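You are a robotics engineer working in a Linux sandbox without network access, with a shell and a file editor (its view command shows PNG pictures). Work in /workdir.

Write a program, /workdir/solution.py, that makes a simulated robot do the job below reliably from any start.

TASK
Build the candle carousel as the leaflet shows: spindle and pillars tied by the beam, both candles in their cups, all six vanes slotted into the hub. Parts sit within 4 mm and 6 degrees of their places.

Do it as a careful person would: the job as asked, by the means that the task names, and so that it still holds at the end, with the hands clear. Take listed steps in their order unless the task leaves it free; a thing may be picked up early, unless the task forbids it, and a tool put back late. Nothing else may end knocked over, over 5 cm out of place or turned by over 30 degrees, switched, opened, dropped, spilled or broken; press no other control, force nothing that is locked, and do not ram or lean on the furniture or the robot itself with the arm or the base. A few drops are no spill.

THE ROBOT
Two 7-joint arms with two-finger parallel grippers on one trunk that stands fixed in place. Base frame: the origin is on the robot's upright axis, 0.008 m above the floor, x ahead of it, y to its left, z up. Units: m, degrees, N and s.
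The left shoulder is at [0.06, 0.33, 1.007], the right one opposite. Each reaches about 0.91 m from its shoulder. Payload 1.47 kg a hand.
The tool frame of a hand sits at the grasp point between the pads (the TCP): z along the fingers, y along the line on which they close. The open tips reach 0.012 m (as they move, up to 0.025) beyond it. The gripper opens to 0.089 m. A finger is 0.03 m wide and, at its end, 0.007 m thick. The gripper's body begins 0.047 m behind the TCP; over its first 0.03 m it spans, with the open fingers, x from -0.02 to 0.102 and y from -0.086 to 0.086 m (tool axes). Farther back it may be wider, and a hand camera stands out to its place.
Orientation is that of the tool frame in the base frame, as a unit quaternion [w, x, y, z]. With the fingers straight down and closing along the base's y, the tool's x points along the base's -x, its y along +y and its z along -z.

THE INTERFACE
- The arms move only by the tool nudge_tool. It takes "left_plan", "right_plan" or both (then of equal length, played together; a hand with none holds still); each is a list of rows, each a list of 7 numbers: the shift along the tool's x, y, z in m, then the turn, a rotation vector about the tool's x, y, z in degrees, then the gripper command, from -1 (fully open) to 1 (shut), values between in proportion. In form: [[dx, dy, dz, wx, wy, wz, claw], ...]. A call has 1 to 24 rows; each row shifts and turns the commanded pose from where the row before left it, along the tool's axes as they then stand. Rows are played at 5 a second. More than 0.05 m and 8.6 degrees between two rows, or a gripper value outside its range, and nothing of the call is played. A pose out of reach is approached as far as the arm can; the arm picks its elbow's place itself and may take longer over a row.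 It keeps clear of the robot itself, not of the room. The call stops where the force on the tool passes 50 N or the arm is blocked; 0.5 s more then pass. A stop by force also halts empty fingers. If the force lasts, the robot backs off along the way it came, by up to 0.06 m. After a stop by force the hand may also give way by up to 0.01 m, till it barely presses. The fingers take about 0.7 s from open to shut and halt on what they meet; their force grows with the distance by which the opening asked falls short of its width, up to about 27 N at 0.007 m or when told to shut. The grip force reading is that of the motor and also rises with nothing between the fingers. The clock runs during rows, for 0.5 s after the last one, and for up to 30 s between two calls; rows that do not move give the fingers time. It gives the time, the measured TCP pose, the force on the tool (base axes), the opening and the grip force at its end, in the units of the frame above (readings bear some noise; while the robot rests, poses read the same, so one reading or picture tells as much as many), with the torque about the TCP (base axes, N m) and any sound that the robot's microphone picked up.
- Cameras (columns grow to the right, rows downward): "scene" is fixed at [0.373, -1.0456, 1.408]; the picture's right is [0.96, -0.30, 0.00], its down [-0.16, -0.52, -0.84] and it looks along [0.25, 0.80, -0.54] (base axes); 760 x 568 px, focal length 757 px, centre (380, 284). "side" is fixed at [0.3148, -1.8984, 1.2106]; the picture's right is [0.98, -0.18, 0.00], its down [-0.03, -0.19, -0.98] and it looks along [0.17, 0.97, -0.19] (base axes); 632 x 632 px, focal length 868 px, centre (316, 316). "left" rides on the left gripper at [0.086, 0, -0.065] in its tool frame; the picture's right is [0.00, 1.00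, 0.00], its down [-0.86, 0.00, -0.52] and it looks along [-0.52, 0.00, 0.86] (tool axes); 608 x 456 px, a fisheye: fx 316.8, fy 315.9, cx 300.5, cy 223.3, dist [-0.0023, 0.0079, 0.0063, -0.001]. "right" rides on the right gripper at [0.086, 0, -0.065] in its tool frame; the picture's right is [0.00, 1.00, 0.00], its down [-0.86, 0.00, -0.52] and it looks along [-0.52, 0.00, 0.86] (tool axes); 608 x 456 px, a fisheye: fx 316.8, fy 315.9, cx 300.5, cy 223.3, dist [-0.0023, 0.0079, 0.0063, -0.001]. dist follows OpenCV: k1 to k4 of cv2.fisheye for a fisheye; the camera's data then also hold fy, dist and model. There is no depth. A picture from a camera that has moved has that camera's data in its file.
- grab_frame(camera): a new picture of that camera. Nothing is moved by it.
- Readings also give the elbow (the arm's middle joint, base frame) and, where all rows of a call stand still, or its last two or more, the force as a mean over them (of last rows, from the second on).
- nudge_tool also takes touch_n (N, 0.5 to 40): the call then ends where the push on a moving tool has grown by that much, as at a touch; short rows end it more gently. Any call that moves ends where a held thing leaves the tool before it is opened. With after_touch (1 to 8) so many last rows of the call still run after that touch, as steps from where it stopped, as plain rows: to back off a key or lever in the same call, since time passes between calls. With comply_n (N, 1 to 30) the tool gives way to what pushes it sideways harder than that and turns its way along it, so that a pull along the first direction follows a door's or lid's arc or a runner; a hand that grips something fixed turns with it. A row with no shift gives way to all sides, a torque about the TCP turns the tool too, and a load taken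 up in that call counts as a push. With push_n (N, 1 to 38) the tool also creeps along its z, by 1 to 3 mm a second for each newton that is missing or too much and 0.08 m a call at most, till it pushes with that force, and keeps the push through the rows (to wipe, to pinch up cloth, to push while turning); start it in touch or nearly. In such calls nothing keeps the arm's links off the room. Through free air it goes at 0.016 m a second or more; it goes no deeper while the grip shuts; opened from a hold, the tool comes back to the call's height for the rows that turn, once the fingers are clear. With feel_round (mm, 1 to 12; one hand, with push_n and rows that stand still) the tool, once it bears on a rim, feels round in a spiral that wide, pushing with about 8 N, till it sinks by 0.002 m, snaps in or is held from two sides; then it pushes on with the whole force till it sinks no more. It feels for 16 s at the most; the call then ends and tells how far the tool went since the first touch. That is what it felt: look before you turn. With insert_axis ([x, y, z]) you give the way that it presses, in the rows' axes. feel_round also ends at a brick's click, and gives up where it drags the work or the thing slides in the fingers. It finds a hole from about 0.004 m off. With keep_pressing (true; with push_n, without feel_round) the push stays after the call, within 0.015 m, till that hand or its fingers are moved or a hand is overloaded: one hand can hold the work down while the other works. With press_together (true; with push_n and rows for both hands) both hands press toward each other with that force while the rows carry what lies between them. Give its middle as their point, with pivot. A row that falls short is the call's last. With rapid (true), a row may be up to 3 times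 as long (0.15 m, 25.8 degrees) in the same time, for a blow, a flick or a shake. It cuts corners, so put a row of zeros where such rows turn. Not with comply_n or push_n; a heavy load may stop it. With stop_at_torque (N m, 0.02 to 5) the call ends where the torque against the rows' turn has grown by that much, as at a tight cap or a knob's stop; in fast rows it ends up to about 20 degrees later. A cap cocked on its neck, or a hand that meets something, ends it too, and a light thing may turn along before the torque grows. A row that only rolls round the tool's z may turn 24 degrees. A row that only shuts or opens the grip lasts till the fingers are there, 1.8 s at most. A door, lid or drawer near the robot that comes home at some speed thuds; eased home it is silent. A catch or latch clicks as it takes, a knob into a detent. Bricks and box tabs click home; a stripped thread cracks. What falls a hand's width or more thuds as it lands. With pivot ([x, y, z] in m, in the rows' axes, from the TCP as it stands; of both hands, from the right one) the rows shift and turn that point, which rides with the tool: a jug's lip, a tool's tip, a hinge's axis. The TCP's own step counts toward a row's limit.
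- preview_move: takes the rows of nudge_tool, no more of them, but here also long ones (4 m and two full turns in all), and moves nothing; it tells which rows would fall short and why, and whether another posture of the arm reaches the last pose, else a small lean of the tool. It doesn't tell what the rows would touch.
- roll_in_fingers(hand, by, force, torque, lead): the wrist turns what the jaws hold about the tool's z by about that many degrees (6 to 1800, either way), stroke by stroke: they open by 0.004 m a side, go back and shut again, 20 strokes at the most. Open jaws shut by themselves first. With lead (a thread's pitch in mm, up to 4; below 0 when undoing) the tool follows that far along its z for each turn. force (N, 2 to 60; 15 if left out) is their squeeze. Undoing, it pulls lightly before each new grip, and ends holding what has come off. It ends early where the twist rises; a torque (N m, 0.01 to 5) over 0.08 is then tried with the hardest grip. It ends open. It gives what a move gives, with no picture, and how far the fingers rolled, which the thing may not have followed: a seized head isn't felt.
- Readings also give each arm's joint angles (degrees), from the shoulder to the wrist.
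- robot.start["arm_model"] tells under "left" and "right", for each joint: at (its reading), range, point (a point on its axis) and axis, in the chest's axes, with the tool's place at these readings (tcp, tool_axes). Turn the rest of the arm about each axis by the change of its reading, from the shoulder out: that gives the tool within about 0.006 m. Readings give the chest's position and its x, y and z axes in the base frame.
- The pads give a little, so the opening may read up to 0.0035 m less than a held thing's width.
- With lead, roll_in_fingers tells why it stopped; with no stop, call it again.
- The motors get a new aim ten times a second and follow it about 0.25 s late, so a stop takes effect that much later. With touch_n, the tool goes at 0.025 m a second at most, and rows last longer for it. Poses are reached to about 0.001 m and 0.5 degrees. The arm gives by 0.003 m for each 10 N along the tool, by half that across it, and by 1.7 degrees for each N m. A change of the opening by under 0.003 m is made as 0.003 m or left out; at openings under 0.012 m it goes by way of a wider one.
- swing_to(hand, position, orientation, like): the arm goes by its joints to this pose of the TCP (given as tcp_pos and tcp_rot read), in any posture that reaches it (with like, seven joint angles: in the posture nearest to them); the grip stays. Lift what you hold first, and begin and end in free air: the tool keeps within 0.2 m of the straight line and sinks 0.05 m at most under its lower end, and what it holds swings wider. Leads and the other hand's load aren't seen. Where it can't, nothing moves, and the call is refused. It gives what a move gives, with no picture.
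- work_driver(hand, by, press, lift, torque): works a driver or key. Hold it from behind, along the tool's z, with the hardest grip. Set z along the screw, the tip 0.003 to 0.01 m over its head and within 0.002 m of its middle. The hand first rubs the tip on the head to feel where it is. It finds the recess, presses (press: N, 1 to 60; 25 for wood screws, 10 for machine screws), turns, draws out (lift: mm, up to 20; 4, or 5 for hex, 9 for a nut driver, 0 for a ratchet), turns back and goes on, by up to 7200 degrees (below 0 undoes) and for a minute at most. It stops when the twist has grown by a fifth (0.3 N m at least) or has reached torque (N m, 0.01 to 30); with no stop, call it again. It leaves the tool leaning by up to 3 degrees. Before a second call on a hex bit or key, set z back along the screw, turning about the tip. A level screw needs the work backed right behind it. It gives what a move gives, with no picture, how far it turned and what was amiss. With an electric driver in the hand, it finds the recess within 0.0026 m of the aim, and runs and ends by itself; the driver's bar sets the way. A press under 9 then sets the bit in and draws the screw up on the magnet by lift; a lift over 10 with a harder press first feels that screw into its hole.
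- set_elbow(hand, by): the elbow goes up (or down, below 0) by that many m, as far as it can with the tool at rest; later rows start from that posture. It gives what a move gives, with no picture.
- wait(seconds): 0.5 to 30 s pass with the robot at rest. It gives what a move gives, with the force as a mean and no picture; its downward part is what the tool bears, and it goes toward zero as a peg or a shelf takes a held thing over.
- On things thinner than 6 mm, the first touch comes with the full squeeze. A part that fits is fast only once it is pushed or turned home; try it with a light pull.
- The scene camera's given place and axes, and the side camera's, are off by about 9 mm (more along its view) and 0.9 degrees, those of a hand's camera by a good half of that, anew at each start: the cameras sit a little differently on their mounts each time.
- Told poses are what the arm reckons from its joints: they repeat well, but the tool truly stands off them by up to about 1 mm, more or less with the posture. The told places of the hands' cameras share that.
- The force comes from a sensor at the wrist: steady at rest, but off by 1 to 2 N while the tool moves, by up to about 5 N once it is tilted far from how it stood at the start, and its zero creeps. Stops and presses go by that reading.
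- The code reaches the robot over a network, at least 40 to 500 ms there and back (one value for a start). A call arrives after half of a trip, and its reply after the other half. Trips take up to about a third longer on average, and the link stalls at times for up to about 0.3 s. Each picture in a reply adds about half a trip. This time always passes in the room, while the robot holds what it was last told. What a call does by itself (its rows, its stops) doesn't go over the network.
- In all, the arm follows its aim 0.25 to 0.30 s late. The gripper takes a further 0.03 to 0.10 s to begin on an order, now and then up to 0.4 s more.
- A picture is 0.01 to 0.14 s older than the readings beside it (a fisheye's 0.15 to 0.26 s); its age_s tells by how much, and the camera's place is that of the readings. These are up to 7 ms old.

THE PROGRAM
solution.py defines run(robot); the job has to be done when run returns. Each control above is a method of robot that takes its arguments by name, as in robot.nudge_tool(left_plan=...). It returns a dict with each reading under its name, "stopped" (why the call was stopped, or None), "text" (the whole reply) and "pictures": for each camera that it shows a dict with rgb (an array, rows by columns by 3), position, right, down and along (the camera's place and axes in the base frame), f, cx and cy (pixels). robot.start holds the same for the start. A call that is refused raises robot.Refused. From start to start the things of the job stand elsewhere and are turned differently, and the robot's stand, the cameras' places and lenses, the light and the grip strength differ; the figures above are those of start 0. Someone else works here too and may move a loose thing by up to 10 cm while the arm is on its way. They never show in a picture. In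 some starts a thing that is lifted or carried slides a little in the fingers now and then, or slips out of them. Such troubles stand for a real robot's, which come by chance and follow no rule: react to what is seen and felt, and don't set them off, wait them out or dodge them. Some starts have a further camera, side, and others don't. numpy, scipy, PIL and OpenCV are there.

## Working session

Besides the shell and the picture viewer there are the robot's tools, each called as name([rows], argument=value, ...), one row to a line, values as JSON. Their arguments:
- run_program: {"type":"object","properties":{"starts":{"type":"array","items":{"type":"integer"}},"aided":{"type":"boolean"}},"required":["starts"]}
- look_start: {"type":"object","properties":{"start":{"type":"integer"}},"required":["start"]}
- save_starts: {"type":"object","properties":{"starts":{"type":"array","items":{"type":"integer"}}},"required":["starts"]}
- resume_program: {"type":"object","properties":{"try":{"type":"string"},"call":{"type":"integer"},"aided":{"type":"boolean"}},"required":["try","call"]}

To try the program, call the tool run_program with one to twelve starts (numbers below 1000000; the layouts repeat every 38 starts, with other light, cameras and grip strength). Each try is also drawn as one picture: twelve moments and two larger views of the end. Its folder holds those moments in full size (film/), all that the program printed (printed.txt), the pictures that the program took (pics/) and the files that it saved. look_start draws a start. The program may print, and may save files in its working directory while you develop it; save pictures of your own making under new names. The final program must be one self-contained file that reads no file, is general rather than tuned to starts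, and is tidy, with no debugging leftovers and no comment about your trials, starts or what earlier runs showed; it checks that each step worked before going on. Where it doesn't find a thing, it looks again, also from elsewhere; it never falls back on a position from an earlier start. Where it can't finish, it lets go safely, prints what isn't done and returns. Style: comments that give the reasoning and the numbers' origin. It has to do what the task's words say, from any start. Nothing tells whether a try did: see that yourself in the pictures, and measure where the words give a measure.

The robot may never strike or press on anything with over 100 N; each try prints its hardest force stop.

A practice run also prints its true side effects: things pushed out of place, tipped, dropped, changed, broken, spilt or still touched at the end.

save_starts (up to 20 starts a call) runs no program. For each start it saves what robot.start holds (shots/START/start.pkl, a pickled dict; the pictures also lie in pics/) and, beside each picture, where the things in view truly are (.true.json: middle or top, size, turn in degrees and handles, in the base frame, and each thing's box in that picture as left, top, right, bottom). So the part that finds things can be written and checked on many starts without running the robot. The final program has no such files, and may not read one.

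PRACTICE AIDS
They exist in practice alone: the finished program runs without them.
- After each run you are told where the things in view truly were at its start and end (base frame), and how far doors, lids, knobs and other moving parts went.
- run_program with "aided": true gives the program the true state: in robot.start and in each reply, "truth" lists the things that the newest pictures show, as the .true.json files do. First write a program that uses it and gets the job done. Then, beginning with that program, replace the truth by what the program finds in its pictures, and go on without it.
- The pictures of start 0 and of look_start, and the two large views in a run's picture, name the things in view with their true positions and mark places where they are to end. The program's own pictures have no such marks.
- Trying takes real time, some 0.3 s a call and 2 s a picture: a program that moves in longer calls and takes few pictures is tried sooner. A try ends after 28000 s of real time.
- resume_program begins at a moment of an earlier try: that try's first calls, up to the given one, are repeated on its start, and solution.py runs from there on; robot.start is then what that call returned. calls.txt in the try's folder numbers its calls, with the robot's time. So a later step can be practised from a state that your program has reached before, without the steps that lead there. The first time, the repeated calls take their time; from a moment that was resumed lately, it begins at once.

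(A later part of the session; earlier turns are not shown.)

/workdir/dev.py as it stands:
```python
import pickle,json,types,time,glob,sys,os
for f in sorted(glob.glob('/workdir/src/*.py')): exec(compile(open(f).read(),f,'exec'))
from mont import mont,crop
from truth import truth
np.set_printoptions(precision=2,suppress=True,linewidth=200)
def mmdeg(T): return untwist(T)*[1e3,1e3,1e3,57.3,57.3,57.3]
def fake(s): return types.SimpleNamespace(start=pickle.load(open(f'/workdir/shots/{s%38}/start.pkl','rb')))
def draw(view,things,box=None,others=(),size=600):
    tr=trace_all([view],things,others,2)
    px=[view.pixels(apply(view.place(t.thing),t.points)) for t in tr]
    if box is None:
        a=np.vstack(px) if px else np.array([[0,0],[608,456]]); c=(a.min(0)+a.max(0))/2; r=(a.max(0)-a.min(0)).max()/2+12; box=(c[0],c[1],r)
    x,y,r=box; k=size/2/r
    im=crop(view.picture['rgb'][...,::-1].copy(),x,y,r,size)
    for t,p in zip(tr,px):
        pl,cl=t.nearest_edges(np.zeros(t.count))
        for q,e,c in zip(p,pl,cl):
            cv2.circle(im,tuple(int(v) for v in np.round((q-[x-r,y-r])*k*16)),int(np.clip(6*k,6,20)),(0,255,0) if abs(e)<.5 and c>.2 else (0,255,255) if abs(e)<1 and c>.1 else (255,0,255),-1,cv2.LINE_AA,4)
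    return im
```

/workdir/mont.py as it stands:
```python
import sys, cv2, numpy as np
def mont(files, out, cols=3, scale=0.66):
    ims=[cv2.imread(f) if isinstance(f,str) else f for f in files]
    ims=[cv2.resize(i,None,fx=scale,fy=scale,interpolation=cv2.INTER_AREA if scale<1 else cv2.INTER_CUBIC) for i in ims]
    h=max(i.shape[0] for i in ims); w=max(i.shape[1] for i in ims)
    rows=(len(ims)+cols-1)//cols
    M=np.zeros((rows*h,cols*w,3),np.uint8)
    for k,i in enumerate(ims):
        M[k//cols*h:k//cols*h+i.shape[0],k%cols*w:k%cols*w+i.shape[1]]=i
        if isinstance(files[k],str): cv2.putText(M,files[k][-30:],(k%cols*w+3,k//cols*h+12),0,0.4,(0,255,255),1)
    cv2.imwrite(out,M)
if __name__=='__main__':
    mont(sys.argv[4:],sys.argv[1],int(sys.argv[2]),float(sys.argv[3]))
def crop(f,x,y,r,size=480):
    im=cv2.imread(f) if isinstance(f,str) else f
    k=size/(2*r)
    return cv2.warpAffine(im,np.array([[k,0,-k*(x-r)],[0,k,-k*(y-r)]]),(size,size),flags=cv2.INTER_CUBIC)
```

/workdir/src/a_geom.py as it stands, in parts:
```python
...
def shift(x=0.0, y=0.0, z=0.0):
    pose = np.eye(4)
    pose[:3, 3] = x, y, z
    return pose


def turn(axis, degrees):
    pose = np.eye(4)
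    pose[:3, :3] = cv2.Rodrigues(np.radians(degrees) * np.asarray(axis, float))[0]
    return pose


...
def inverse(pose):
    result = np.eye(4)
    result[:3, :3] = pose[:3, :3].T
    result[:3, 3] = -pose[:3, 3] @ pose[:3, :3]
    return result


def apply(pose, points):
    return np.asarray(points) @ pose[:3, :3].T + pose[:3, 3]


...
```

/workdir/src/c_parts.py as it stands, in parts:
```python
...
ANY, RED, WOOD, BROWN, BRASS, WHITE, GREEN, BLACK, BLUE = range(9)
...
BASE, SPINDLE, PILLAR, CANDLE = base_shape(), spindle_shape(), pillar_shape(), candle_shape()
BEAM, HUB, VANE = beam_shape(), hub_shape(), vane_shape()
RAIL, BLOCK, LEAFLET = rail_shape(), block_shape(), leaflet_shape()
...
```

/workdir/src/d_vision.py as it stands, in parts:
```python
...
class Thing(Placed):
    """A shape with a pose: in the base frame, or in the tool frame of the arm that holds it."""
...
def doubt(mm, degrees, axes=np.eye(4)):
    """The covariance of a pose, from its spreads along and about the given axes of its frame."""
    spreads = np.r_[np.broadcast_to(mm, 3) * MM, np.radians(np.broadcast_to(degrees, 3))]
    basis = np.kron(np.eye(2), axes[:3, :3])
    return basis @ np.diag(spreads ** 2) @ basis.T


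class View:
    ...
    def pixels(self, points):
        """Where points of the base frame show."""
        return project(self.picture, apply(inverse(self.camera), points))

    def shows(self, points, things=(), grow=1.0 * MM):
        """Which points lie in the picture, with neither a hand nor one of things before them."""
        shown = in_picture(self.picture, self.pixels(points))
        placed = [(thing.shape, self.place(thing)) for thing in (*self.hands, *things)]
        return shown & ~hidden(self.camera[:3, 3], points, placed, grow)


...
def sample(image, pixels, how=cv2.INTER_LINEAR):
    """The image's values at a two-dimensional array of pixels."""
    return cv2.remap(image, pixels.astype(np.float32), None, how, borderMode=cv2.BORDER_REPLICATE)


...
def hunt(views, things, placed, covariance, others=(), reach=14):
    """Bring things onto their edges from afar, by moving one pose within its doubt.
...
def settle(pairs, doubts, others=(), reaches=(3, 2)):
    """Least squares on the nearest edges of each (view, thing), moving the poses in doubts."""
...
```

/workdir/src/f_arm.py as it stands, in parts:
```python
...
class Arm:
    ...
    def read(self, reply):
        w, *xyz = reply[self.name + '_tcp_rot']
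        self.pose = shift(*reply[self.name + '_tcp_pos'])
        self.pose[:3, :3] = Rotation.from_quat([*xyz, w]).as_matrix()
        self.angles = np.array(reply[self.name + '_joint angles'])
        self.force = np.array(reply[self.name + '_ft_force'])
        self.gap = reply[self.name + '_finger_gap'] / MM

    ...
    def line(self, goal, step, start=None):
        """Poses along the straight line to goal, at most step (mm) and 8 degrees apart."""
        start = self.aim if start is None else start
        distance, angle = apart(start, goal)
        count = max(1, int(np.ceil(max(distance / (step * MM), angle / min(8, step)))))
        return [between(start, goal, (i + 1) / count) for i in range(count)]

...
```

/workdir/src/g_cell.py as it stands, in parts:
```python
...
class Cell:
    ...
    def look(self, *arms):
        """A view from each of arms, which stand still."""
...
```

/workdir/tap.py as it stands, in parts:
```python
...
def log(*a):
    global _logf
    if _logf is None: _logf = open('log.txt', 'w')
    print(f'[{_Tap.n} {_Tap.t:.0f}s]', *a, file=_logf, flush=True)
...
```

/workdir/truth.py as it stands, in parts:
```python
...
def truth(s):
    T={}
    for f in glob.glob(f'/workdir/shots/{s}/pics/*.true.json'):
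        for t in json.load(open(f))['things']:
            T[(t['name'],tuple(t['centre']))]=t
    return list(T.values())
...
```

View /workdir/v/a.png

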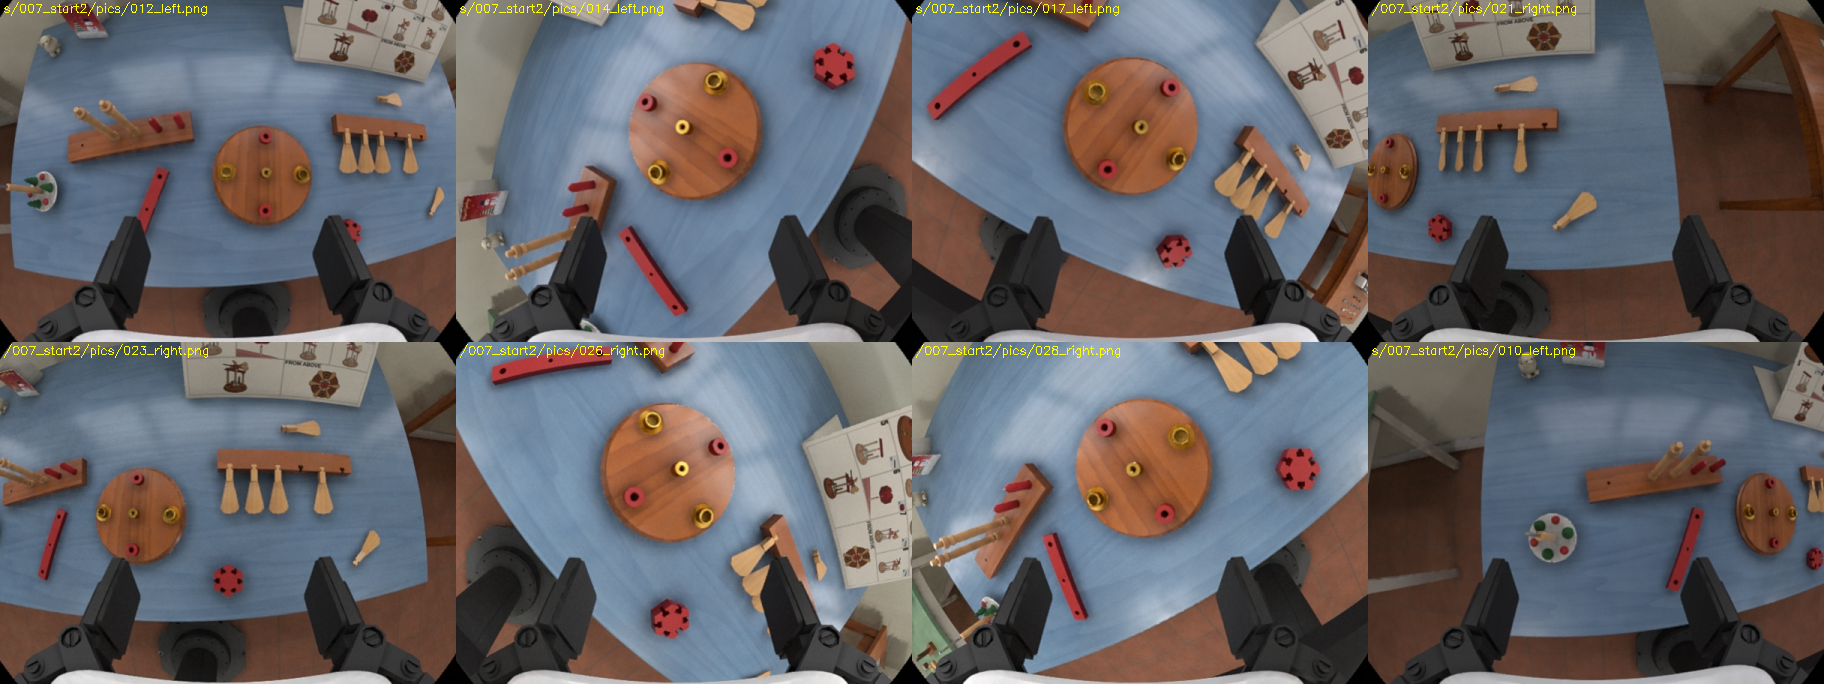

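run_program(starts=[43,48,59,66,71,75,39,52,62,67], aided=true)

```text
start 43: the program ran to its end; ended at 40 s after 24 calls; force stops 0; side effects: none; picture: runs/008_start43/film.png
truly, at the start (base frame, m): carousel base middle [0.779, 0.126, 0.752], turned 178.0 degrees; carousel spindle middle [0.673, 0.667, 0.833], turned -54.0 degrees; carousel pillar middle [0.689, 0.42, 0.826], turned 0.0 degrees; carousel candle middle [0.689, 0.33, 0.774], turned 0.0 degrees; carousel pillar middle [0.689, 0.375, 0.826], turned 0.0 degrees; carousel candle middle [0.689, 0.285, 0.774], turned 0.0 degrees; carousel beam middle [0.528, 0.484, 0.739], turned -157.0 degrees; carousel hub middle [0.478, -0.036, 0.744], turned 76.0 degrees; carousel vane middle [0.609, 0.16, 0.74], turned -71.0 degrees; carousel vane middle [0.69, -0.13, 0.751], turned -174.0 degrees; carousel vane middle [0.695, -0.176, 0.751], turned -174.0 degrees; carousel vane middle [0.7, -0.221, 0.751], turned -174.0 degrees; carousel vane middle [0.705, -0.267, 0.751], turned -174.0 degrees; carousel vane middle [0.56, -0.225, 0.74], turned 108.0 degrees
truly, at the end (base frame, m): carousel base middle [0.779, 0.126, 0.752], turned 178.0 degrees; carousel spindle middle [0.673, 0.667, 0.833], turned -54.0 degrees; carousel pillar middle [0.689, 0.42, 0.826], turned 0.0 degrees; carousel candle middle [0.689, 0.33, 0.774], turned 0.0 degrees; carousel pillar middle [0.689, 0.375, 0.826], turned 0.0 degrees; carousel candle middle [0.689, 0.285, 0.774], turned 0.0 degrees; carousel beam middle [0.528, 0.484, 0.739], turned -157.0 degrees; carousel hub middle [0.478, -0.036, 0.744], turned 76.0 degrees; carousel vane middle [0.609, 0.16, 0.74], turned -71.0 degrees;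 carousel vane middle [0.69, -0.13, 0.751], turned -174.0 degrees; carousel vane middle [0.695, -0.176, 0.751], turned -174.0 degrees; carousel vane middle [0.7, -0.221, 0.751], turned -174.0 degrees; carousel vane middle [0.705, -0.267, 0.751], turned -174.0 degrees; carousel vane middle [0.56, -0.225, 0.74], turned 108.0 degrees

start 48: the program ran to its end; ended at 37 s after 24 calls; force stops 0; side effects: none; picture: runs/008_start48/film.png
truly, at the start (base frame, m): carousel base middle [0.696, 0.015, 0.754], turned 91.0 degrees; carousel spindle middle [0.911, 0.432, 0.835], turned -9.0 degrees; carousel pillar middle [0.748, 0.308, 0.828], turned 0.0 degrees; carousel candle middle [0.748, 0.218, 0.776], turned 0.0 degrees; carousel pillar middle [0.748, 0.263, 0.828], turned 0.0 degrees; carousel candle middle [0.748, 0.173, 0.776], turned 0.0 degrees; carousel beam middle [0.587, 0.3, 0.742], turned 168.0 degrees; carousel hub middle [0.573, -0.205, 0.746], turned -73.0 degrees; carousel vane middle [0.716, -0.182, 0.753], turned -180.0 degrees; carousel vane middle [0.716, -0.228, 0.753], turned -180.0 degrees; carousel vane middle [0.716, -0.274, 0.753], turned -180.0 degrees; carousel vane middle [0.717, -0.32, 0.753], turned -180.0 degrees; carousel vane middle [0.717, -0.366, 0.753], turned -180.0 degrees; carousel vane middle [0.592, -0.419, 0.742], turned 57.0 degrees
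truly, at the end (base frame, m): carousel base middle [0.696, 0.015, 0.754], turned 91.0 degrees; carousel spindle middle [0.911, 0.432, 0.835], turned -9.0 degrees; carousel pillar middle [0.748, 0.308, 0.828], turned 0.0 degrees; carousel candle middle [0.748, 0.218, 0.776], turned 0.0 degrees; carousel pillar middle [0.748, 0.263, 0.828], turned 0.0 degrees; carousel candle middle [0.748, 0.173, 0.776], turned 0.0 degrees; carousel beam middle [0.587, 0.3, 0.742], turned 168.0 degrees; carousel hub middle [0.573, -0.205, 0.746], turned -73.0 degrees; carousel vane middle [0.716, -0.182, 0.753], turned -180.0 degrees; carousel vane middle [0.716, -0.228, 0.753], turned -180.0 degrees; carousel vane middle [0.716, -0.274, 0.753], turned -180.0 degrees; carousel vane middle [0.717, -0.32, 0.753], turned -180.0 degrees; carousel vane middle [0.717, -0.366, 0.753], turned -180.0 degrees; carousel vane middle [0.592, -0.419, 0.742], turned 57.0 degrees

start 59: the program ran to its end; ended at 39 s after 24 calls; force stops 0; side effects: none; picture: runs/008_start59/film.png
truly, at the start (base frame, m): carousel base middle [0.486, 0.064, 0.75], turned 172.0 degrees; carousel spindle middle [0.501, 0.509, 0.819], turned 143.0 degrees; carousel pillar middle [0.596, 0.391, 0.824], turned 3.0 degrees; carousel candle middle [0.6, 0.302, 0.772], turned 3.0 degrees; carousel pillar middle [0.598, 0.347, 0.824], turned 3.0 degrees; carousel candle middle [0.602, 0.257, 0.772], turned 3.0 degrees; carousel beam middle [0.413, 0.283, 0.738], turned 138.0 degrees; carousel hub middle [0.405, -0.125, 0.742], turned 27.0 degrees; carousel vane middle [0.578, -0.102, 0.75], turned 177.0 degrees; carousel vane middle [0.576, -0.148, 0.75], turned 177.0 degrees;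 carousel vane middle [0.574, -0.194, 0.75], turned 177.0 degrees; carousel vane middle [0.571, -0.24, 0.75], turned 177.0 degrees; carousel vane middle [0.569, -0.286, 0.75], turned 177.0 degrees; carousel vane middle [0.505, -0.396, 0.738], turned -107.0 degrees; vane rail middle [0.629, -0.22, 0.744], turned 177.0 degrees; carousel parts block middle [0.596, 0.376, 0.743], turned -87.0 degrees
truly, at the end (base frame, m): carousel base middle [0.486, 0.064, 0.75], turned 172.0 degrees; carousel spindle middle [0.501, 0.509, 0.819], turned 143.0 degrees; carousel pillar middle [0.596, 0.391, 0.824], turned 3.0 degrees; carousel candle middle [0.6, 0.302, 0.772], turned 3.0 degrees; carousel pillar middle [0.598, 0.347, 0.824], turned 3.0 degrees; carousel candle middle [0.602, 0.257, 0.772], turned 3.0 degrees; carousel beam middle [0.413, 0.283, 0.738], turned 138.0 degrees; carousel hub middle [0.405, -0.125, 0.742], turned 27.0 degrees; carousel vane middle [0.578, -0.102, 0.75], turned 177.0 degrees; carousel vane middle [0.576, -0.148, 0.75], turned 177.0 degrees; carousel vane middle [0.574, -0.194, 0.75], turned 177.0 degrees; carousel vane middle [0.571, -0.24, 0.75], turned 177.0 degrees; carousel vane middle [0.569, -0.286, 0.75], turned 177.0 degrees; carousel vane middle [0.505, -0.396, 0.738], turned -107.0 degrees

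start 66: the program ran to its end; ended at 42 s after 24 calls; force stops 0; side effects: none; picture: runs/008_start66/film.png
truly, at the start (base frame, m): carousel base middle [0.725, 0.111, 0.763], turned 166.0 degrees; carousel spindle middle [0.552, 0.579, 0.844], turned 138.0 degrees; carousel pillar middle [0.742, 0.407, 0.837], turned -1.0 degrees; carousel candle middle [0.741, 0.317, 0.785], turned -1.0 degrees; carousel pillar middle [0.742, 0.362, 0.837], turned -1.0 degrees; carousel candle middle [0.74, 0.272, 0.785], turned -1.0 degrees; carousel beam middle [0.573, 0.3, 0.75], turned -14.0 degrees; carousel hub middle [0.532, -0.179, 0.755], turned -172.0 degrees; carousel vane middle [0.661, -0.051, 0.762], turned 180.0 degrees; carousel vane middle [0.795, -0.158, 0.751], turned -101.0 degrees; carousel vane middle [0.661, -0.143, 0.762], turned 180.0 degrees; carousel vane middle [0.661, -0.189, 0.762], turned 180.0 degrees; carousel vane middle [0.661, -0.235, 0.762], turned 180.0 degrees; carousel vane middle [0.681, -0.394, 0.751], turned -167.0 degrees
truly, at the end (base frame, m): carousel base middle [0.725, 0.111, 0.763], turned 166.0 degrees; carousel spindle middle [0.552, 0.579, 0.844], turned 138.0 degrees; carousel pillar middle [0.742, 0.407, 0.837], turned -1.0 degrees; carousel candle middle [0.741, 0.317, 0.785], turned -1.0 degrees; carousel pillar middle [0.742, 0.362, 0.837], turned -1.0 degrees; carousel candle middle [0.74, 0.272, 0.785], turned -1.0 degrees; carousel beam middle [0.573, 0.3, 0.75], turned -14.0 degrees; carousel hub middle [0.532, -0.179, 0.755], turned -172.0 degrees; carousel vane middle [0.661, -0.051, 0.762], turned 180.0 degrees; carousel vane middle [0.795, -0.158, 0.751], turned -101.0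 degrees; carousel vane middle [0.661, -0.143, 0.762], turned 180.0 degrees; carousel vane middle [0.661, -0.189, 0.762], turned 180.0 degrees; carousel vane middle [0.661, -0.235, 0.762], turned 180.0 degrees; carousel vane middle [0.681, -0.394, 0.751], turned -167.0 degrees

start 71: the program ran to its end; ended at 46 s after 24 calls; force stops 0; side effects: none; picture: runs/008_start71/film.png
truly, at the start (base frame, m): carousel base middle [0.685, -0.072, 0.761], turned -96.0 degrees; carousel spindle middle [0.686, 0.395, 0.83], turned 60.0 degrees; carousel pillar middle [0.72, 0.214, 0.835], turned -6.0 degrees; carousel candle middle [0.711, 0.124, 0.783], turned -6.0 degrees; carousel pillar middle [0.716, 0.169, 0.835], turned -6.0 degrees; carousel candle middle [0.707, 0.08, 0.783], turned -6.0 degrees; carousel beam middle [0.493, 0.276, 0.749], turned 108.0 degrees; carousel hub middle [0.513, -0.192, 0.753], turned 115.0 degrees; carousel vane middle [0.688, -0.265, 0.76], turned -173.0 degrees; carousel vane middle [0.693, -0.311, 0.76], turned -173.0 degrees; carousel vane middle [0.699, -0.356, 0.76], turned -173.0 degrees; carousel vane middle [0.704, -0.402, 0.76], turned -173.0 degrees; carousel vane middle [0.545, -0.38, 0.749], turned -93.0 degrees; carousel vane middle [0.599, -0.492, 0.749], turned 86.0 degrees; vane rail middle [0.758, -0.373, 0.755], turned -173.0 degrees; candle carousel leaflet middle [0.971, -0.223, 0.875], turned -102.0 degrees
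truly, at the end (base frame, m): carousel base middle [0.685, -0.072, 0.761], turned -96.0 degrees; carousel spindle middle [0.686, 0.395, 0.83], turned 60.0 degrees; carousel pillar middle [0.72, 0.214, 0.835], turned -6.0 degrees; carousel candle middle [0.711, 0.124, 0.783], turned -6.0 degrees; carousel pillar middle [0.716, 0.169, 0.835], turned -6.0 degrees; carousel candle middle [0.707, 0.08, 0.783], turned -6.0 degrees; carousel beam middle [0.493, 0.276, 0.749], turned 108.0 degrees; carousel hub middle [0.513, -0.192, 0.753], turned 115.0 degrees; carousel vane middle [0.688, -0.265, 0.76], turned -173.0 degrees; carousel vane middle [0.693, -0.311, 0.76], turned -173.0 degrees; carousel vane middle [0.699, -0.356, 0.76], turned -173.0 degrees; carousel vane middle [0.704, -0.402, 0.76], turned -173.0 degrees; carousel vane middle [0.545, -0.38, 0.749], turned -93.0 degrees; carousel vane middle [0.599, -0.492, 0.749], turned 86.0 degrees

start 75: the program ran to its end; ended at 38 s after 24 calls; force stops 0; side effects: none; picture: runs/008_start75/film.png
truly, at the start (base frame, m): carousel base middle [0.551, 0.011, 0.754], turned -84.0 degrees; carousel spindle middle [0.811, 0.304, 0.835], turned -139.0 degrees; carousel pillar middle [0.602, 0.289, 0.828], turned -1.0 degrees; carousel candle middle [0.6, 0.199, 0.776], turned -1.0 degrees; carousel pillar middle [0.601, 0.244, 0.828], turned -1.0 degrees; carousel candle middle [0.599, 0.154, 0.776], turned -1.0 degrees; carousel beam middle [0.496, 0.221, 0.741], turned -83.0 degrees; carousel hub middle [0.402, -0.182, 0.746], turned -71.0 degrees; carousel vane middle [0.709, -0.156, 0.741], turned 92.0 degrees; carousel vane middle [0.507, -0.155, 0.741], turned 167.0 degrees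; carousel vane middle [0.583, -0.275, 0.753], turned -179.0 degrees; carousel vane middle [0.584, -0.321, 0.753], turned -179.0 degrees; carousel vane middle [0.585, -0.367, 0.753], turned -179.0 degrees; carousel vane middle [0.453, -0.397, 0.741], turned 137.0 degrees; carousel parts block middle [0.601, 0.274, 0.746], turned -91.0 degrees; vane rail middle [0.641, -0.297, 0.748], turned -179.0 degrees
truly, at the end (base frame, m): carousel base middle [0.551, 0.011, 0.754], turned -84.0 degrees; carousel spindle middle [0.811, 0.304, 0.835], turned -139.0 degrees; carousel pillar middle [0.602, 0.289, 0.828], turned -1.0 degrees; carousel candle middle [0.6, 0.199, 0.776], turned -1.0 degrees; carousel pillar middle [0.601, 0.244, 0.828], turned -1.0 degrees; carousel candle middle [0.599, 0.154, 0.776], turned -1.0 degrees; carousel beam middle [0.496, 0.221, 0.741], turned -83.0 degrees; carousel hub middle [0.402, -0.182, 0.746], turned -71.0 degrees; carousel vane middle [0.709, -0.156, 0.741], turned 92.0 degrees; carousel vane middle [0.507, -0.155, 0.741], turned 167.0 degrees; carousel vane middle [0.583, -0.275, 0.753], turned -179.0 degrees; carousel vane middle [0.584, -0.321, 0.753], turned -179.0 degrees; carousel vane middle [0.585, -0.367, 0.753], turned -179.0 degrees; carousel vane middle [0.453, -0.397, 0.741], turned 137.0 degrees

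start 39: the program ran to its end; ended at 34 s after 24 calls; force stops 0; side effects: none; picture: runs/008_start39/film.png
truly, at the start (base frame, m): carousel base middle [0.661, -0.007, 0.749], turned -97.0 degrees; carousel spindle middle [0.564, 0.476, 0.83], turned 120.0 degrees; carousel pillar middle [0.762, 0.313, 0.823], turned -26.0 degrees; carousel candle middle [0.722, 0.232, 0.771], turned -26.0 degrees; carousel pillar middle [0.742, 0.273, 0.823], turned -26.0 degrees; carousel candle middle [0.702, 0.192, 0.771], turned -26.0 degrees; carousel beam middle [0.555, 0.215, 0.737], turned -111.0 degrees; carousel hub middle [0.485, -0.136, 0.741], turned -126.0 degrees; carousel vane middle [0.608, -0.181, 0.748], turned 173.0 degrees; carousel vane middle [0.603, -0.227, 0.748], turned 173.0 degrees; carousel vane middle [0.597, -0.272, 0.748], turned 173.0 degrees; carousel vane middle [0.592, -0.318, 0.748], turned 173.0 degrees; carousel vane middle [0.586, -0.364, 0.748], turned 173.0 degrees; carousel vane middle [0.431, -0.448, 0.737], turned 32.0 degrees; vane rail middle [0.651, -0.302, 0.743], turned 173.0 degrees
truly, at the end (base frame, m): carousel base middle [0.661, -0.007, 0.749], turned -97.0 degrees; carousel spindle middle [0.564, 0.476, 0.83], turned 120.0 degrees; carousel pillar middle [0.762, 0.313, 0.823], turned -26.0 degrees; carousel candle middle [0.722, 0.232, 0.771], turned -26.0 degrees; carousel pillar middle [0.742, 0.273, 0.823], turned -26.0 degrees; carousel candle middle [0.702, 0.192, 0.771], turned -26.0 degrees; carousel beam middle [0.555, 0.215, 0.737], turned -111.0 degrees; carousel hub middle [0.485, -0.136, 0.741], turned -126.0 degrees; carousel vane middle [0.608, -0.181, 0.748], turned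 173.0 degrees; carousel vane middle [0.603, -0.227, 0.748], turned 173.0 degrees; carousel vane middle [0.597, -0.272, 0.748], turned 173.0 degrees; carousel vane middle [0.592, -0.318, 0.748], turned 173.0 degrees; carousel vane middle [0.586, -0.364, 0.748], turned 173.0 degrees; carousel vane middle [0.431, -0.448, 0.737], turned 32.0 degrees

start 52: the program ran to its end; ended at 34 s after 24 calls; force stops 0; side effects: none; picture: runs/008_start52/film.png
truly, at the start (base frame, m): carousel base middle [0.642, 0.041, 0.752], turned -9.0 degrees; carousel spindle middle [0.782, 0.465, 0.833], turned 25.0 degrees; carousel pillar middle [0.697, 0.381, 0.826], turned -21.0 degrees; carousel candle middle [0.665, 0.297, 0.774], turned -21.0 degrees; carousel pillar middle [0.681, 0.339, 0.826], turned -21.0 degrees; carousel candle middle [0.649, 0.255, 0.774], turned -21.0 degrees; carousel beam middle [0.526, 0.368, 0.739], turned -152.0 degrees; carousel hub middle [0.446, 0.005, 0.744], turned 170.0 degrees; carousel vane middle [0.432, -0.086, 0.74], turned 170.0 degrees; carousel vane middle [0.626, -0.153, 0.751], turned 174.0 degrees; carousel vane middle [0.622, -0.199, 0.751], turned 174.0 degrees; carousel vane middle [0.504, -0.198, 0.74], turned 55.0 degrees; carousel vane middle [0.613, -0.291, 0.751], turned 174.0 degrees; carousel vane middle [0.515, -0.416, 0.74], turned 40.0 degrees; vane rail middle [0.676, -0.228, 0.746], turned 174.0 degrees; candle carousel leaflet middle [0.828, -0.372, 0.865], turned -103.0 degrees
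truly, at the end (base frame, m): carousel base middle [0.642, 0.041, 0.752], turned -9.0 degrees; carousel spindle middle [0.782, 0.465, 0.833], turned 25.0 degrees; carousel pillar middle [0.697, 0.381, 0.826], turned -21.0 degrees; carousel candle middle [0.665, 0.297, 0.774], turned -21.0 degrees; carousel pillar middle [0.681, 0.339, 0.826], turned -21.0 degrees; carousel candle middle [0.649, 0.255, 0.774], turned -21.0 degrees; carousel beam middle [0.526, 0.368, 0.739], turned -152.0 degrees; carousel hub middle [0.446, 0.005, 0.744], turned 170.0 degrees; carousel vane middle [0.432, -0.086, 0.74], turned 170.0 degrees; carousel vane middle [0.626, -0.153, 0.751], turned 174.0 degrees; carousel vane middle [0.622, -0.199, 0.751], turned 174.0 degrees; carousel vane middle [0.504, -0.198, 0.74], turned 55.0 degrees; carousel vane middle [0.613, -0.291, 0.751], turned 174.0 degrees; carousel vane middle [0.515, -0.416, 0.74], turned 40.0 degrees

start 62: the program ran to its end; ended at 38 s after 24 calls; force stops 0; side effects: none; picture: runs/008_start62/film.png
truly, at the start (base frame, m): carousel base middle [0.682, 0.046, 0.752], turned -178.0 degrees; carousel spindle middle [0.782, 0.402, 0.833], turned -137.0 degrees; carousel pillar middle [0.678, 0.376, 0.826], turned 2.0 degrees; carousel candle middle [0.68, 0.286, 0.774], turned 2.0 degrees; carousel pillar middle [0.679, 0.331, 0.826], turned 2.0 degrees; carousel candle middle [0.681, 0.241, 0.774], turned 2.0 degrees; carousel beam middle [0.514, 0.404, 0.739], turned -45.0 degrees; carousel hub middle [0.498, -0.137, 0.744], turned -49.0 degrees; carousel vane middle [0.778, -0.142, 0.751], turned 163.0 degrees; carousel vane middle [0.764, -0.186, 0.751], turned 163.0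 degrees; carousel vane middle [0.751, -0.23, 0.751], turned 163.0 degrees; carousel vane middle [0.737, -0.274, 0.751], turned 163.0 degrees; carousel vane middle [0.582, -0.295, 0.74], turned 72.0 degrees; carousel vane middle [0.709, -0.361, 0.751], turned 163.0 degrees
truly, at the end (base frame, m): carousel base middle [0.682, 0.046, 0.752], turned -178.0 degrees; carousel spindle middle [0.782, 0.402, 0.833], turned -137.0 degrees; carousel pillar middle [0.678, 0.376, 0.826], turned 2.0 degrees; carousel candle middle [0.68, 0.286, 0.774], turned 2.0 degrees; carousel pillar middle [0.679, 0.331, 0.826], turned 2.0 degrees; carousel candle middle [0.681, 0.241, 0.774], turned 2.0 degrees; carousel beam middle [0.514, 0.404, 0.739], turned -45.0 degrees; carousel hub middle [0.498, -0.137, 0.744], turned -49.0 degrees; carousel vane middle [0.778, -0.142, 0.751], turned 163.0 degrees; carousel vane middle [0.764, -0.186, 0.751], turned 163.0 degrees; carousel vane middle [0.751, -0.23, 0.751], turned 163.0 degrees; carousel vane middle [0.737, -0.274, 0.751], turned 163.0 degrees; carousel vane middle [0.582, -0.295, 0.74], turned 72.0 degrees; carousel vane middle [0.709, -0.361, 0.751], turned 163.0 degrees

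start 67: the program ran to its end; ended at 37 s after 24 calls; force stops 0; side effects: none; picture: runs/008_start67/film.png
truly, at the start (base frame, m): carousel base middle [0.472, 0.069, 0.767], turned -22.0 degrees; carousel spindle middle [0.552, 0.477, 0.836], turned 103.0 degrees; carousel pillar middle [0.695, 0.385, 0.841], turned 22.0 degrees; carousel candle middle [0.729, 0.302, 0.789], turned 22.0 degrees; carousel pillar middle [0.712, 0.344, 0.841], turned 22.0 degrees; carousel candle middle [0.746, 0.26, 0.789], turned 22.0 degrees; carousel beam middle [0.465, 0.314, 0.754], turned -171.0 degrees; carousel hub middle [0.497, -0.134, 0.759], turned 123.0 degrees; carousel vane middle [0.706, -0.089, 0.766], turned -175.0 degrees; carousel vane middle [0.71, -0.135, 0.766], turned -175.0 degrees; carousel vane middle [0.713, -0.181, 0.766], turned -175.0 degrees; carousel vane middle [0.717, -0.227, 0.766], turned -175.0 degrees; carousel vane middle [0.7, -0.368, 0.755], turned -65.0 degrees; carousel vane middle [0.517, -0.36, 0.755], turned 23.0 degrees; vane rail middle [0.772, -0.199, 0.761], turned -175.0 degrees
truly, at the end (base frame, m): carousel base middle [0.472, 0.069, 0.767], turned -22.0 degrees; carousel spindle middle [0.552, 0.477, 0.836], turned 103.0 degrees; carousel pillar middle [0.695, 0.385, 0.841], turned 22.0 degrees; carousel candle middle [0.729, 0.302, 0.789], turned 22.0 degrees; carousel pillar middle [0.712, 0.344, 0.841], turned 22.0 degrees; carousel candle middle [0.746, 0.26, 0.789], turned 22.0 degrees; carousel beam middle [0.465, 0.314, 0.754], turned -171.0 degrees; carousel hub middle [0.497, -0.134, 0.759], turned 123.0 degrees; carousel vane middle [0.706, -0.089, 0.766], turned -175.0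 degrees; carousel vane middle [0.71, -0.135, 0.766], turned -175.0 degrees; carousel vane middle [0.713, -0.181, 0.766], turned -175.0 degrees; carousel vane middle [0.717, -0.227, 0.766], turned -175.0 degrees; carousel vane middle [0.7, -0.368, 0.755], turned -65.0 degrees; carousel vane middle [0.517, -0.36, 0.755], turned 23.0 degrees
```

```bash
cd /workdir && cat >> dev.py <<'E'
def tape(d):
    f=open(d+'/tape.pkl','rb'); start=pickle.load(f); out=[]
    pics=sorted((p for p in glob.glob(d+'/pics/*.png') if not os.path.basename(p).startswith('000')),key=lambda p:int(os.path.basename(p).split('_')[0]))
    while True:
        try: out.append(pickle.load(f))
        except EOFError: break
        if out[-1][0]=='grab_frame':
            for p in out[-1][2]['pictures'].values(): p['file']=pics.pop(0) if pics else None
    return start,out
def fill(rep):
    for p in rep.get('pictures',{}).values():
        if 'rgb' not in p: p['rgb']=(cv2.imdecode(p['png'],1) if 'png' in p else cv2.imread(p['file'])[...,::-1].copy())
    return rep
def views_of(d):
    start,calls=tape(d); R=types.SimpleNamespace(start=start); C=Cell(R); V=[]
    for n,k,rep in calls:
        if n=='grab_frame':
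            R.grab_frame=lambda camera:fill(rep); V+=C.look(*[a for a in C.arms if a.name==k['camera']])
        elif isinstance(rep,dict) and 't' in rep:
            for a in C.arms: a.read(rep)
    return C,V
def true_things(s):
    T=truth(s%38); tz=[t for t in T if 'base' in t['name']][0]['foot_top_z'][0]; out=[]
    for t in T:
        n=t['name'].split()[-1]; P=shift(*t['centre'])@turn(Z,t['yaw']); sh=globals()[n.upper()]
        if n=='vane': P=P@(turn(Y,3) if t['tilt']<10 else turn(Y,6.5)@turn(X,-33.3))@shift(-.0375)
        elif n=='spindle' and t['tilt']>10: P=None
        else: P=P@shift(.02 if n=='rail' else 0,0,-t['size'][2]/2)
        if P is not None: out.append(Thing(sh,P))
    return tz,out
E
cat > t5.py <<'E'
from dev import *
import matplotlib; matplotlib.use('Agg'); import matplotlib.pyplot as plt
E
python -c "import matplotlib" ; cat > t5.py <<'E'
from dev import *
rng=np.random.default_rng(0); out=[]
for d in sorted(glob.glob('runs/00[78]_*')):
    s=int(d.split('start')[1]); C,V=views_of(d); tz,T=true_things(s)
    for a in C.arms:
        vs=[v for v in V if v.arm is a]
        hunt(vs,[t for t in T if t.shape in (BASE,BEAM,HUB,BLOCK,RAIL)],a.mount,doubt(3,.5),reach=16)
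        settle([(v,t) for v in vs for t in T+[v.hands[C.arms.index(a)]] if t.shape.name in('base','hand')],{a.mount:doubt(3,.5)},reaches=(5,3,2))
    for v in V:
        im=cv2.GaussianBlur(v.picture['rgb'].astype(np.float32),(0,0),.7)
        P=np.c_[rng.uniform(.4,.9,400),rng.uniform(-.5,.5,400),np.full(400,tz)]; P=P[v.shows(P,T,.01)]
        tb=sample(im,v.pixels(P)[None])[0]; out.append((s,v.arm.name,'table',BLUE,tb,np.median(tb,0)))
        if v is V[1] or v is V[5]:
            l=np.log(tb+6); print(s,v.arm.name,np.median(tb,0),np.median(l-l[:,1:2],0),mmdeg(inverse(v.arm.told_mount)@v.arm.mount.pose))
        for t in T:
            for (into,half,rd),paint in zip(t.shape.solids,t.shape.solid_paints):
                if paint==ANY: continue
                P=apply(t.pose@inverse(into),rng.uniform(-.5,.5,(20,3))*half)
                ok=v.shows(P,[o for o in T if o is not t],.002)
                if ok.any(): out.append((s,v.arm.name,t.shape.name,paint,sample(im,v.pixels(P[ok])[None])[0],np.median(tb,0)))
pickle.dump(out,open('v/col.pkl','wb'))
E
OMP_NUM_THREADS=1 python t5.py; cat > t6.py <<'E'
from dev import *
out=pickle.load(open('v/col.pkl','rb'))
col={RED:(0,0,255),WOOD:(0,200,255),BROWN:(30,70,140),BRASS:(0,160,0),WHITE:(120,120,120),BLUE:(255,0,0)}
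ims=[]
for mode in (0,1):
    im=np.full((900,900,3),255,np.uint8)
    f=lambda a,b:(int(250+a*400),int(250-b*400))
    for g in np.arange(-1.6,1.7,.2):
        cv2.line(im,f(g,-2),f(g,2),(220,220,220));cv2.line(im,f(-2,g),f(2,g),(220,220,220));cv2.putText(im,f'{g:.1f}',f(g,.55),0,.4,0);cv2.putText(im,f'{g:.1f}',f(-.6,g),0,.4,0)
    for s,h,n,p,c,tb in out:
        l=np.log(c+6); t=np.log(tb+6); t=t-t[1]-[-.27,0,.2]
        l=l-l[:,1:2]-t*mode
        for q in l[:(6 if p==WOOD else 20)]: cv2.circle(im,f(q[0],q[2]),1,col[p],-1)
    ims.append(im)
mont(ims,'v/a.png',2,1)
E
OMP_NUM_THREADS=1 python t6.py
```

```text
2 left [ 96.26 113.31 136.07] [-0.16  0.    0.16] [-5.04  0.19 -5.07 -0.08  0.55  0.14]
2 right [ 96.11 112.18 131.64] [-0.15  0.    0.14] [ 1.08 -1.79 -1.55 -0.26  0.48  0.18]
8 left [ 74.51  90.12 104.31] [-0.17  0.    0.16] [ 2.22  5.48 -1.46  0.37 -0.58 -0.03]
8 right [ 72.17  89.41 103.96] [-0.21  0.    0.16] [ 5.57  2.35 10.89 -0.15  0.52 -0.19]
39 left [66.74 81.62 98.77] [-0.19  0.    0.18] [-1.05  5.74  3.   -0.46 -0.62  0.7 ]
39 right [ 92.29 111.35 135.87] [-0.18  0.    0.18] [ 0.6  -3.37  2.82 -0.08  0.27 -0.2 ]
43 left [ 75.09  92.25 110.73] [-0.21  0.    0.17] [-0.68  8.4  -4.15  0.39 -0.29  0.52]
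43 right [ 75.44  94.76 112.61] [-0.21  0.    0.17] [-6.1   3.18 -6.46  0.05  0.48 -0.29]
48 left [102.49 124.26 145.46] [-0.17  0.    0.14] [-4.54  6.84 -7.1  -0.14  0.96  0.44]
48 right [ 94.48 115.71 137.95] [-0.19  0.    0.17] [-1.98  7.79 -0.2   0.31  0.34  0.28]
52 left [ 68.22  84.49 102.48] [-0.18  0.    0.19] [-9.19  2.13 -1.89 -0.6  -0.2   0.08]
52 right [ 94.49 113.06 131.85] [-0.15  0.    0.16] [ -2.64   1.28 -12.65   0.82  -0.25  -0.38]
59 left [ 90.26 112.   130.84] [-0.19  0.    0.17] [-0.6  -1.01 -2.22 -0.57  1.05 -0.33]
59 right [ 87.24 105.98 125.27] [-0.17  0.    0.17] [-0.35 -4.74 -6.91  0.44 -0.63  0.2 ]
62 left [ 97.49 115.29 133.03] [-0.15  0.    0.13] [ 1.85 -2.66 -1.44  0.98 -0.38  0.07]
62 right [ 80.82  99.99 117.57] [-0.21  0.    0.15] [ 4.13  2.32 -2.56 -0.16 -0.14  0.25]
66 left [ 86.27 104.8  123.57] [-0.18  0.    0.15] [-4.86  2.    1.17 -0.18  0.6   0.22]
66 right [ 80.8   99.65 120.72] [-0.19  0.    0.17] [ 3.08 -1.26  5.57  0.05  0.55 -0.6 ]
67 left [ 88.1  100.   117.73] [-0.12  0.    0.15] [ 3.07  0.03 -3.69 -0.46  0.18 -0.34]
67 right [ 77.37  97.02 120.96] [-0.21  0.    0.21] [ 2.68  1.43 -3.82 -0.1  -0.08 -0.69]
71 left [ 89.73 106.54 126.97] [-0.16  0.    0.16] [-4.34  6.26 -6.25 -0.27 -0.7   0.02]
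71 right [ 92.   110.94 132.72] [-0.16  0.    0.16] [-1.55 -1.99 10.04 -0.68  0.04  0.43]
75 left [ 77.22  92.46 105.22] [-0.15  0.    0.13] [-5.09 -0.57 11.61 -0.02  0.13 -0.48]
75 right [ 76.32  92.16 105.92] [-0.17  0.    0.14] [-2.76 -1.87 -1.54 -0.14  0.52  0.26]Traceback (most recent call last):
  File "<string>", line 1, in <module>
    import matplotlib
ModuleNotFoundError: No module named 'matplotlib'
```

View /workdir/v/a.png

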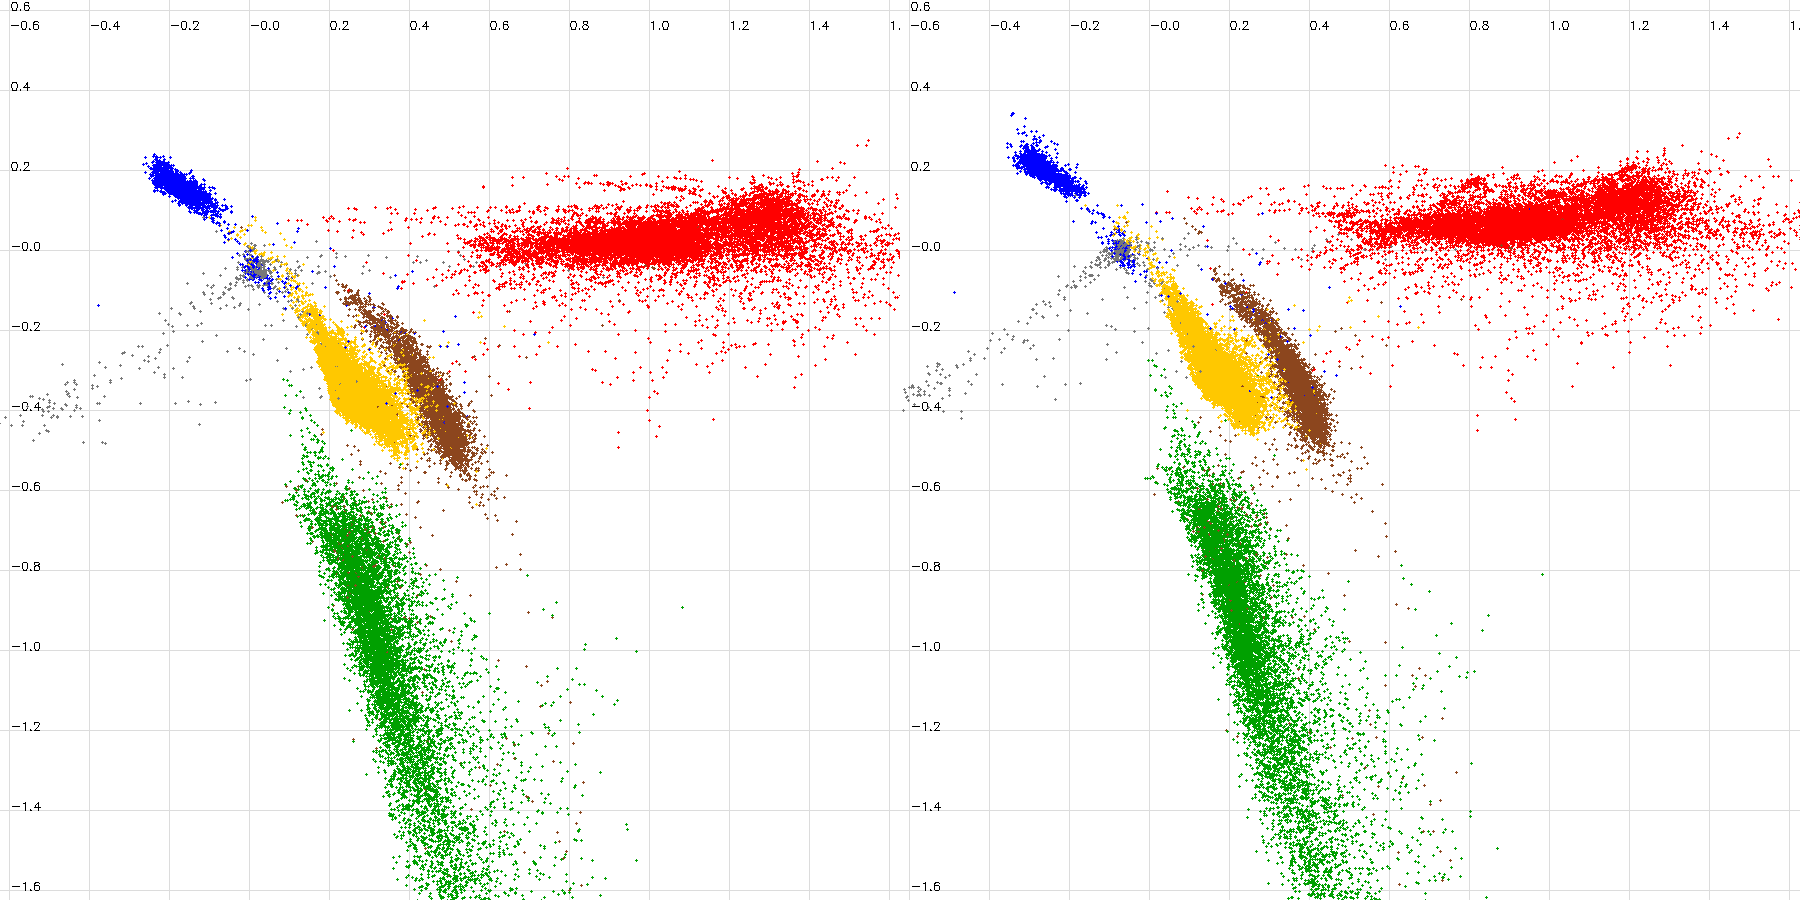

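```bash
cd /workdir && OMP_NUM_THREADS=1 python -c "
from dev import *
def tint(rgb):
    l=np.log(rgb[::3,::3]+6.); a=l[...,0]-l[...,1]; b=l[...,2]-l[...,1]; m=(b-a>.15)&(rgb[::3,::3,1]>50)
    return np.median(a[m]),np.median(b[m]),m.mean()
T=np.array([tint(fake(s).start['pictures'][h]['rgb']) for s in range(38) for h in ('left','right')]); u=T[:,0]+.7*T[:,1]
print(T.mean(0)*100,T.std(0)*100,T.min(0),T.max(0),u.mean(),u.std(),u.min(),u.max())
L=pickle.load(open('runs/006_start3/log.pkl','rb'))
for h in ('left','right'):
    T=np.array([tint(l['pic']['rgb']) for l in L if l['hand']==h]); u=T[:,0]+.7*T[:,1];print(T.mean(0),T.std(0)*100,u.std())
"
```

```text
[-18.3   15.34  39.07] [ 2.67  2.09 12.16] [-0.27  0.1   0.16] [-0.11  0.22  0.59] -0.07559176776741823 0.01806434918518649 -0.12335826229809399 -0.03550589145413491
[-0.16  0.18  0.48] [ 0.49  0.56 12.27] 0.004046041280983693
[-0.16  0.15  0.33] [ 0.33  0.5  12.87] 0.002057431994071598
```

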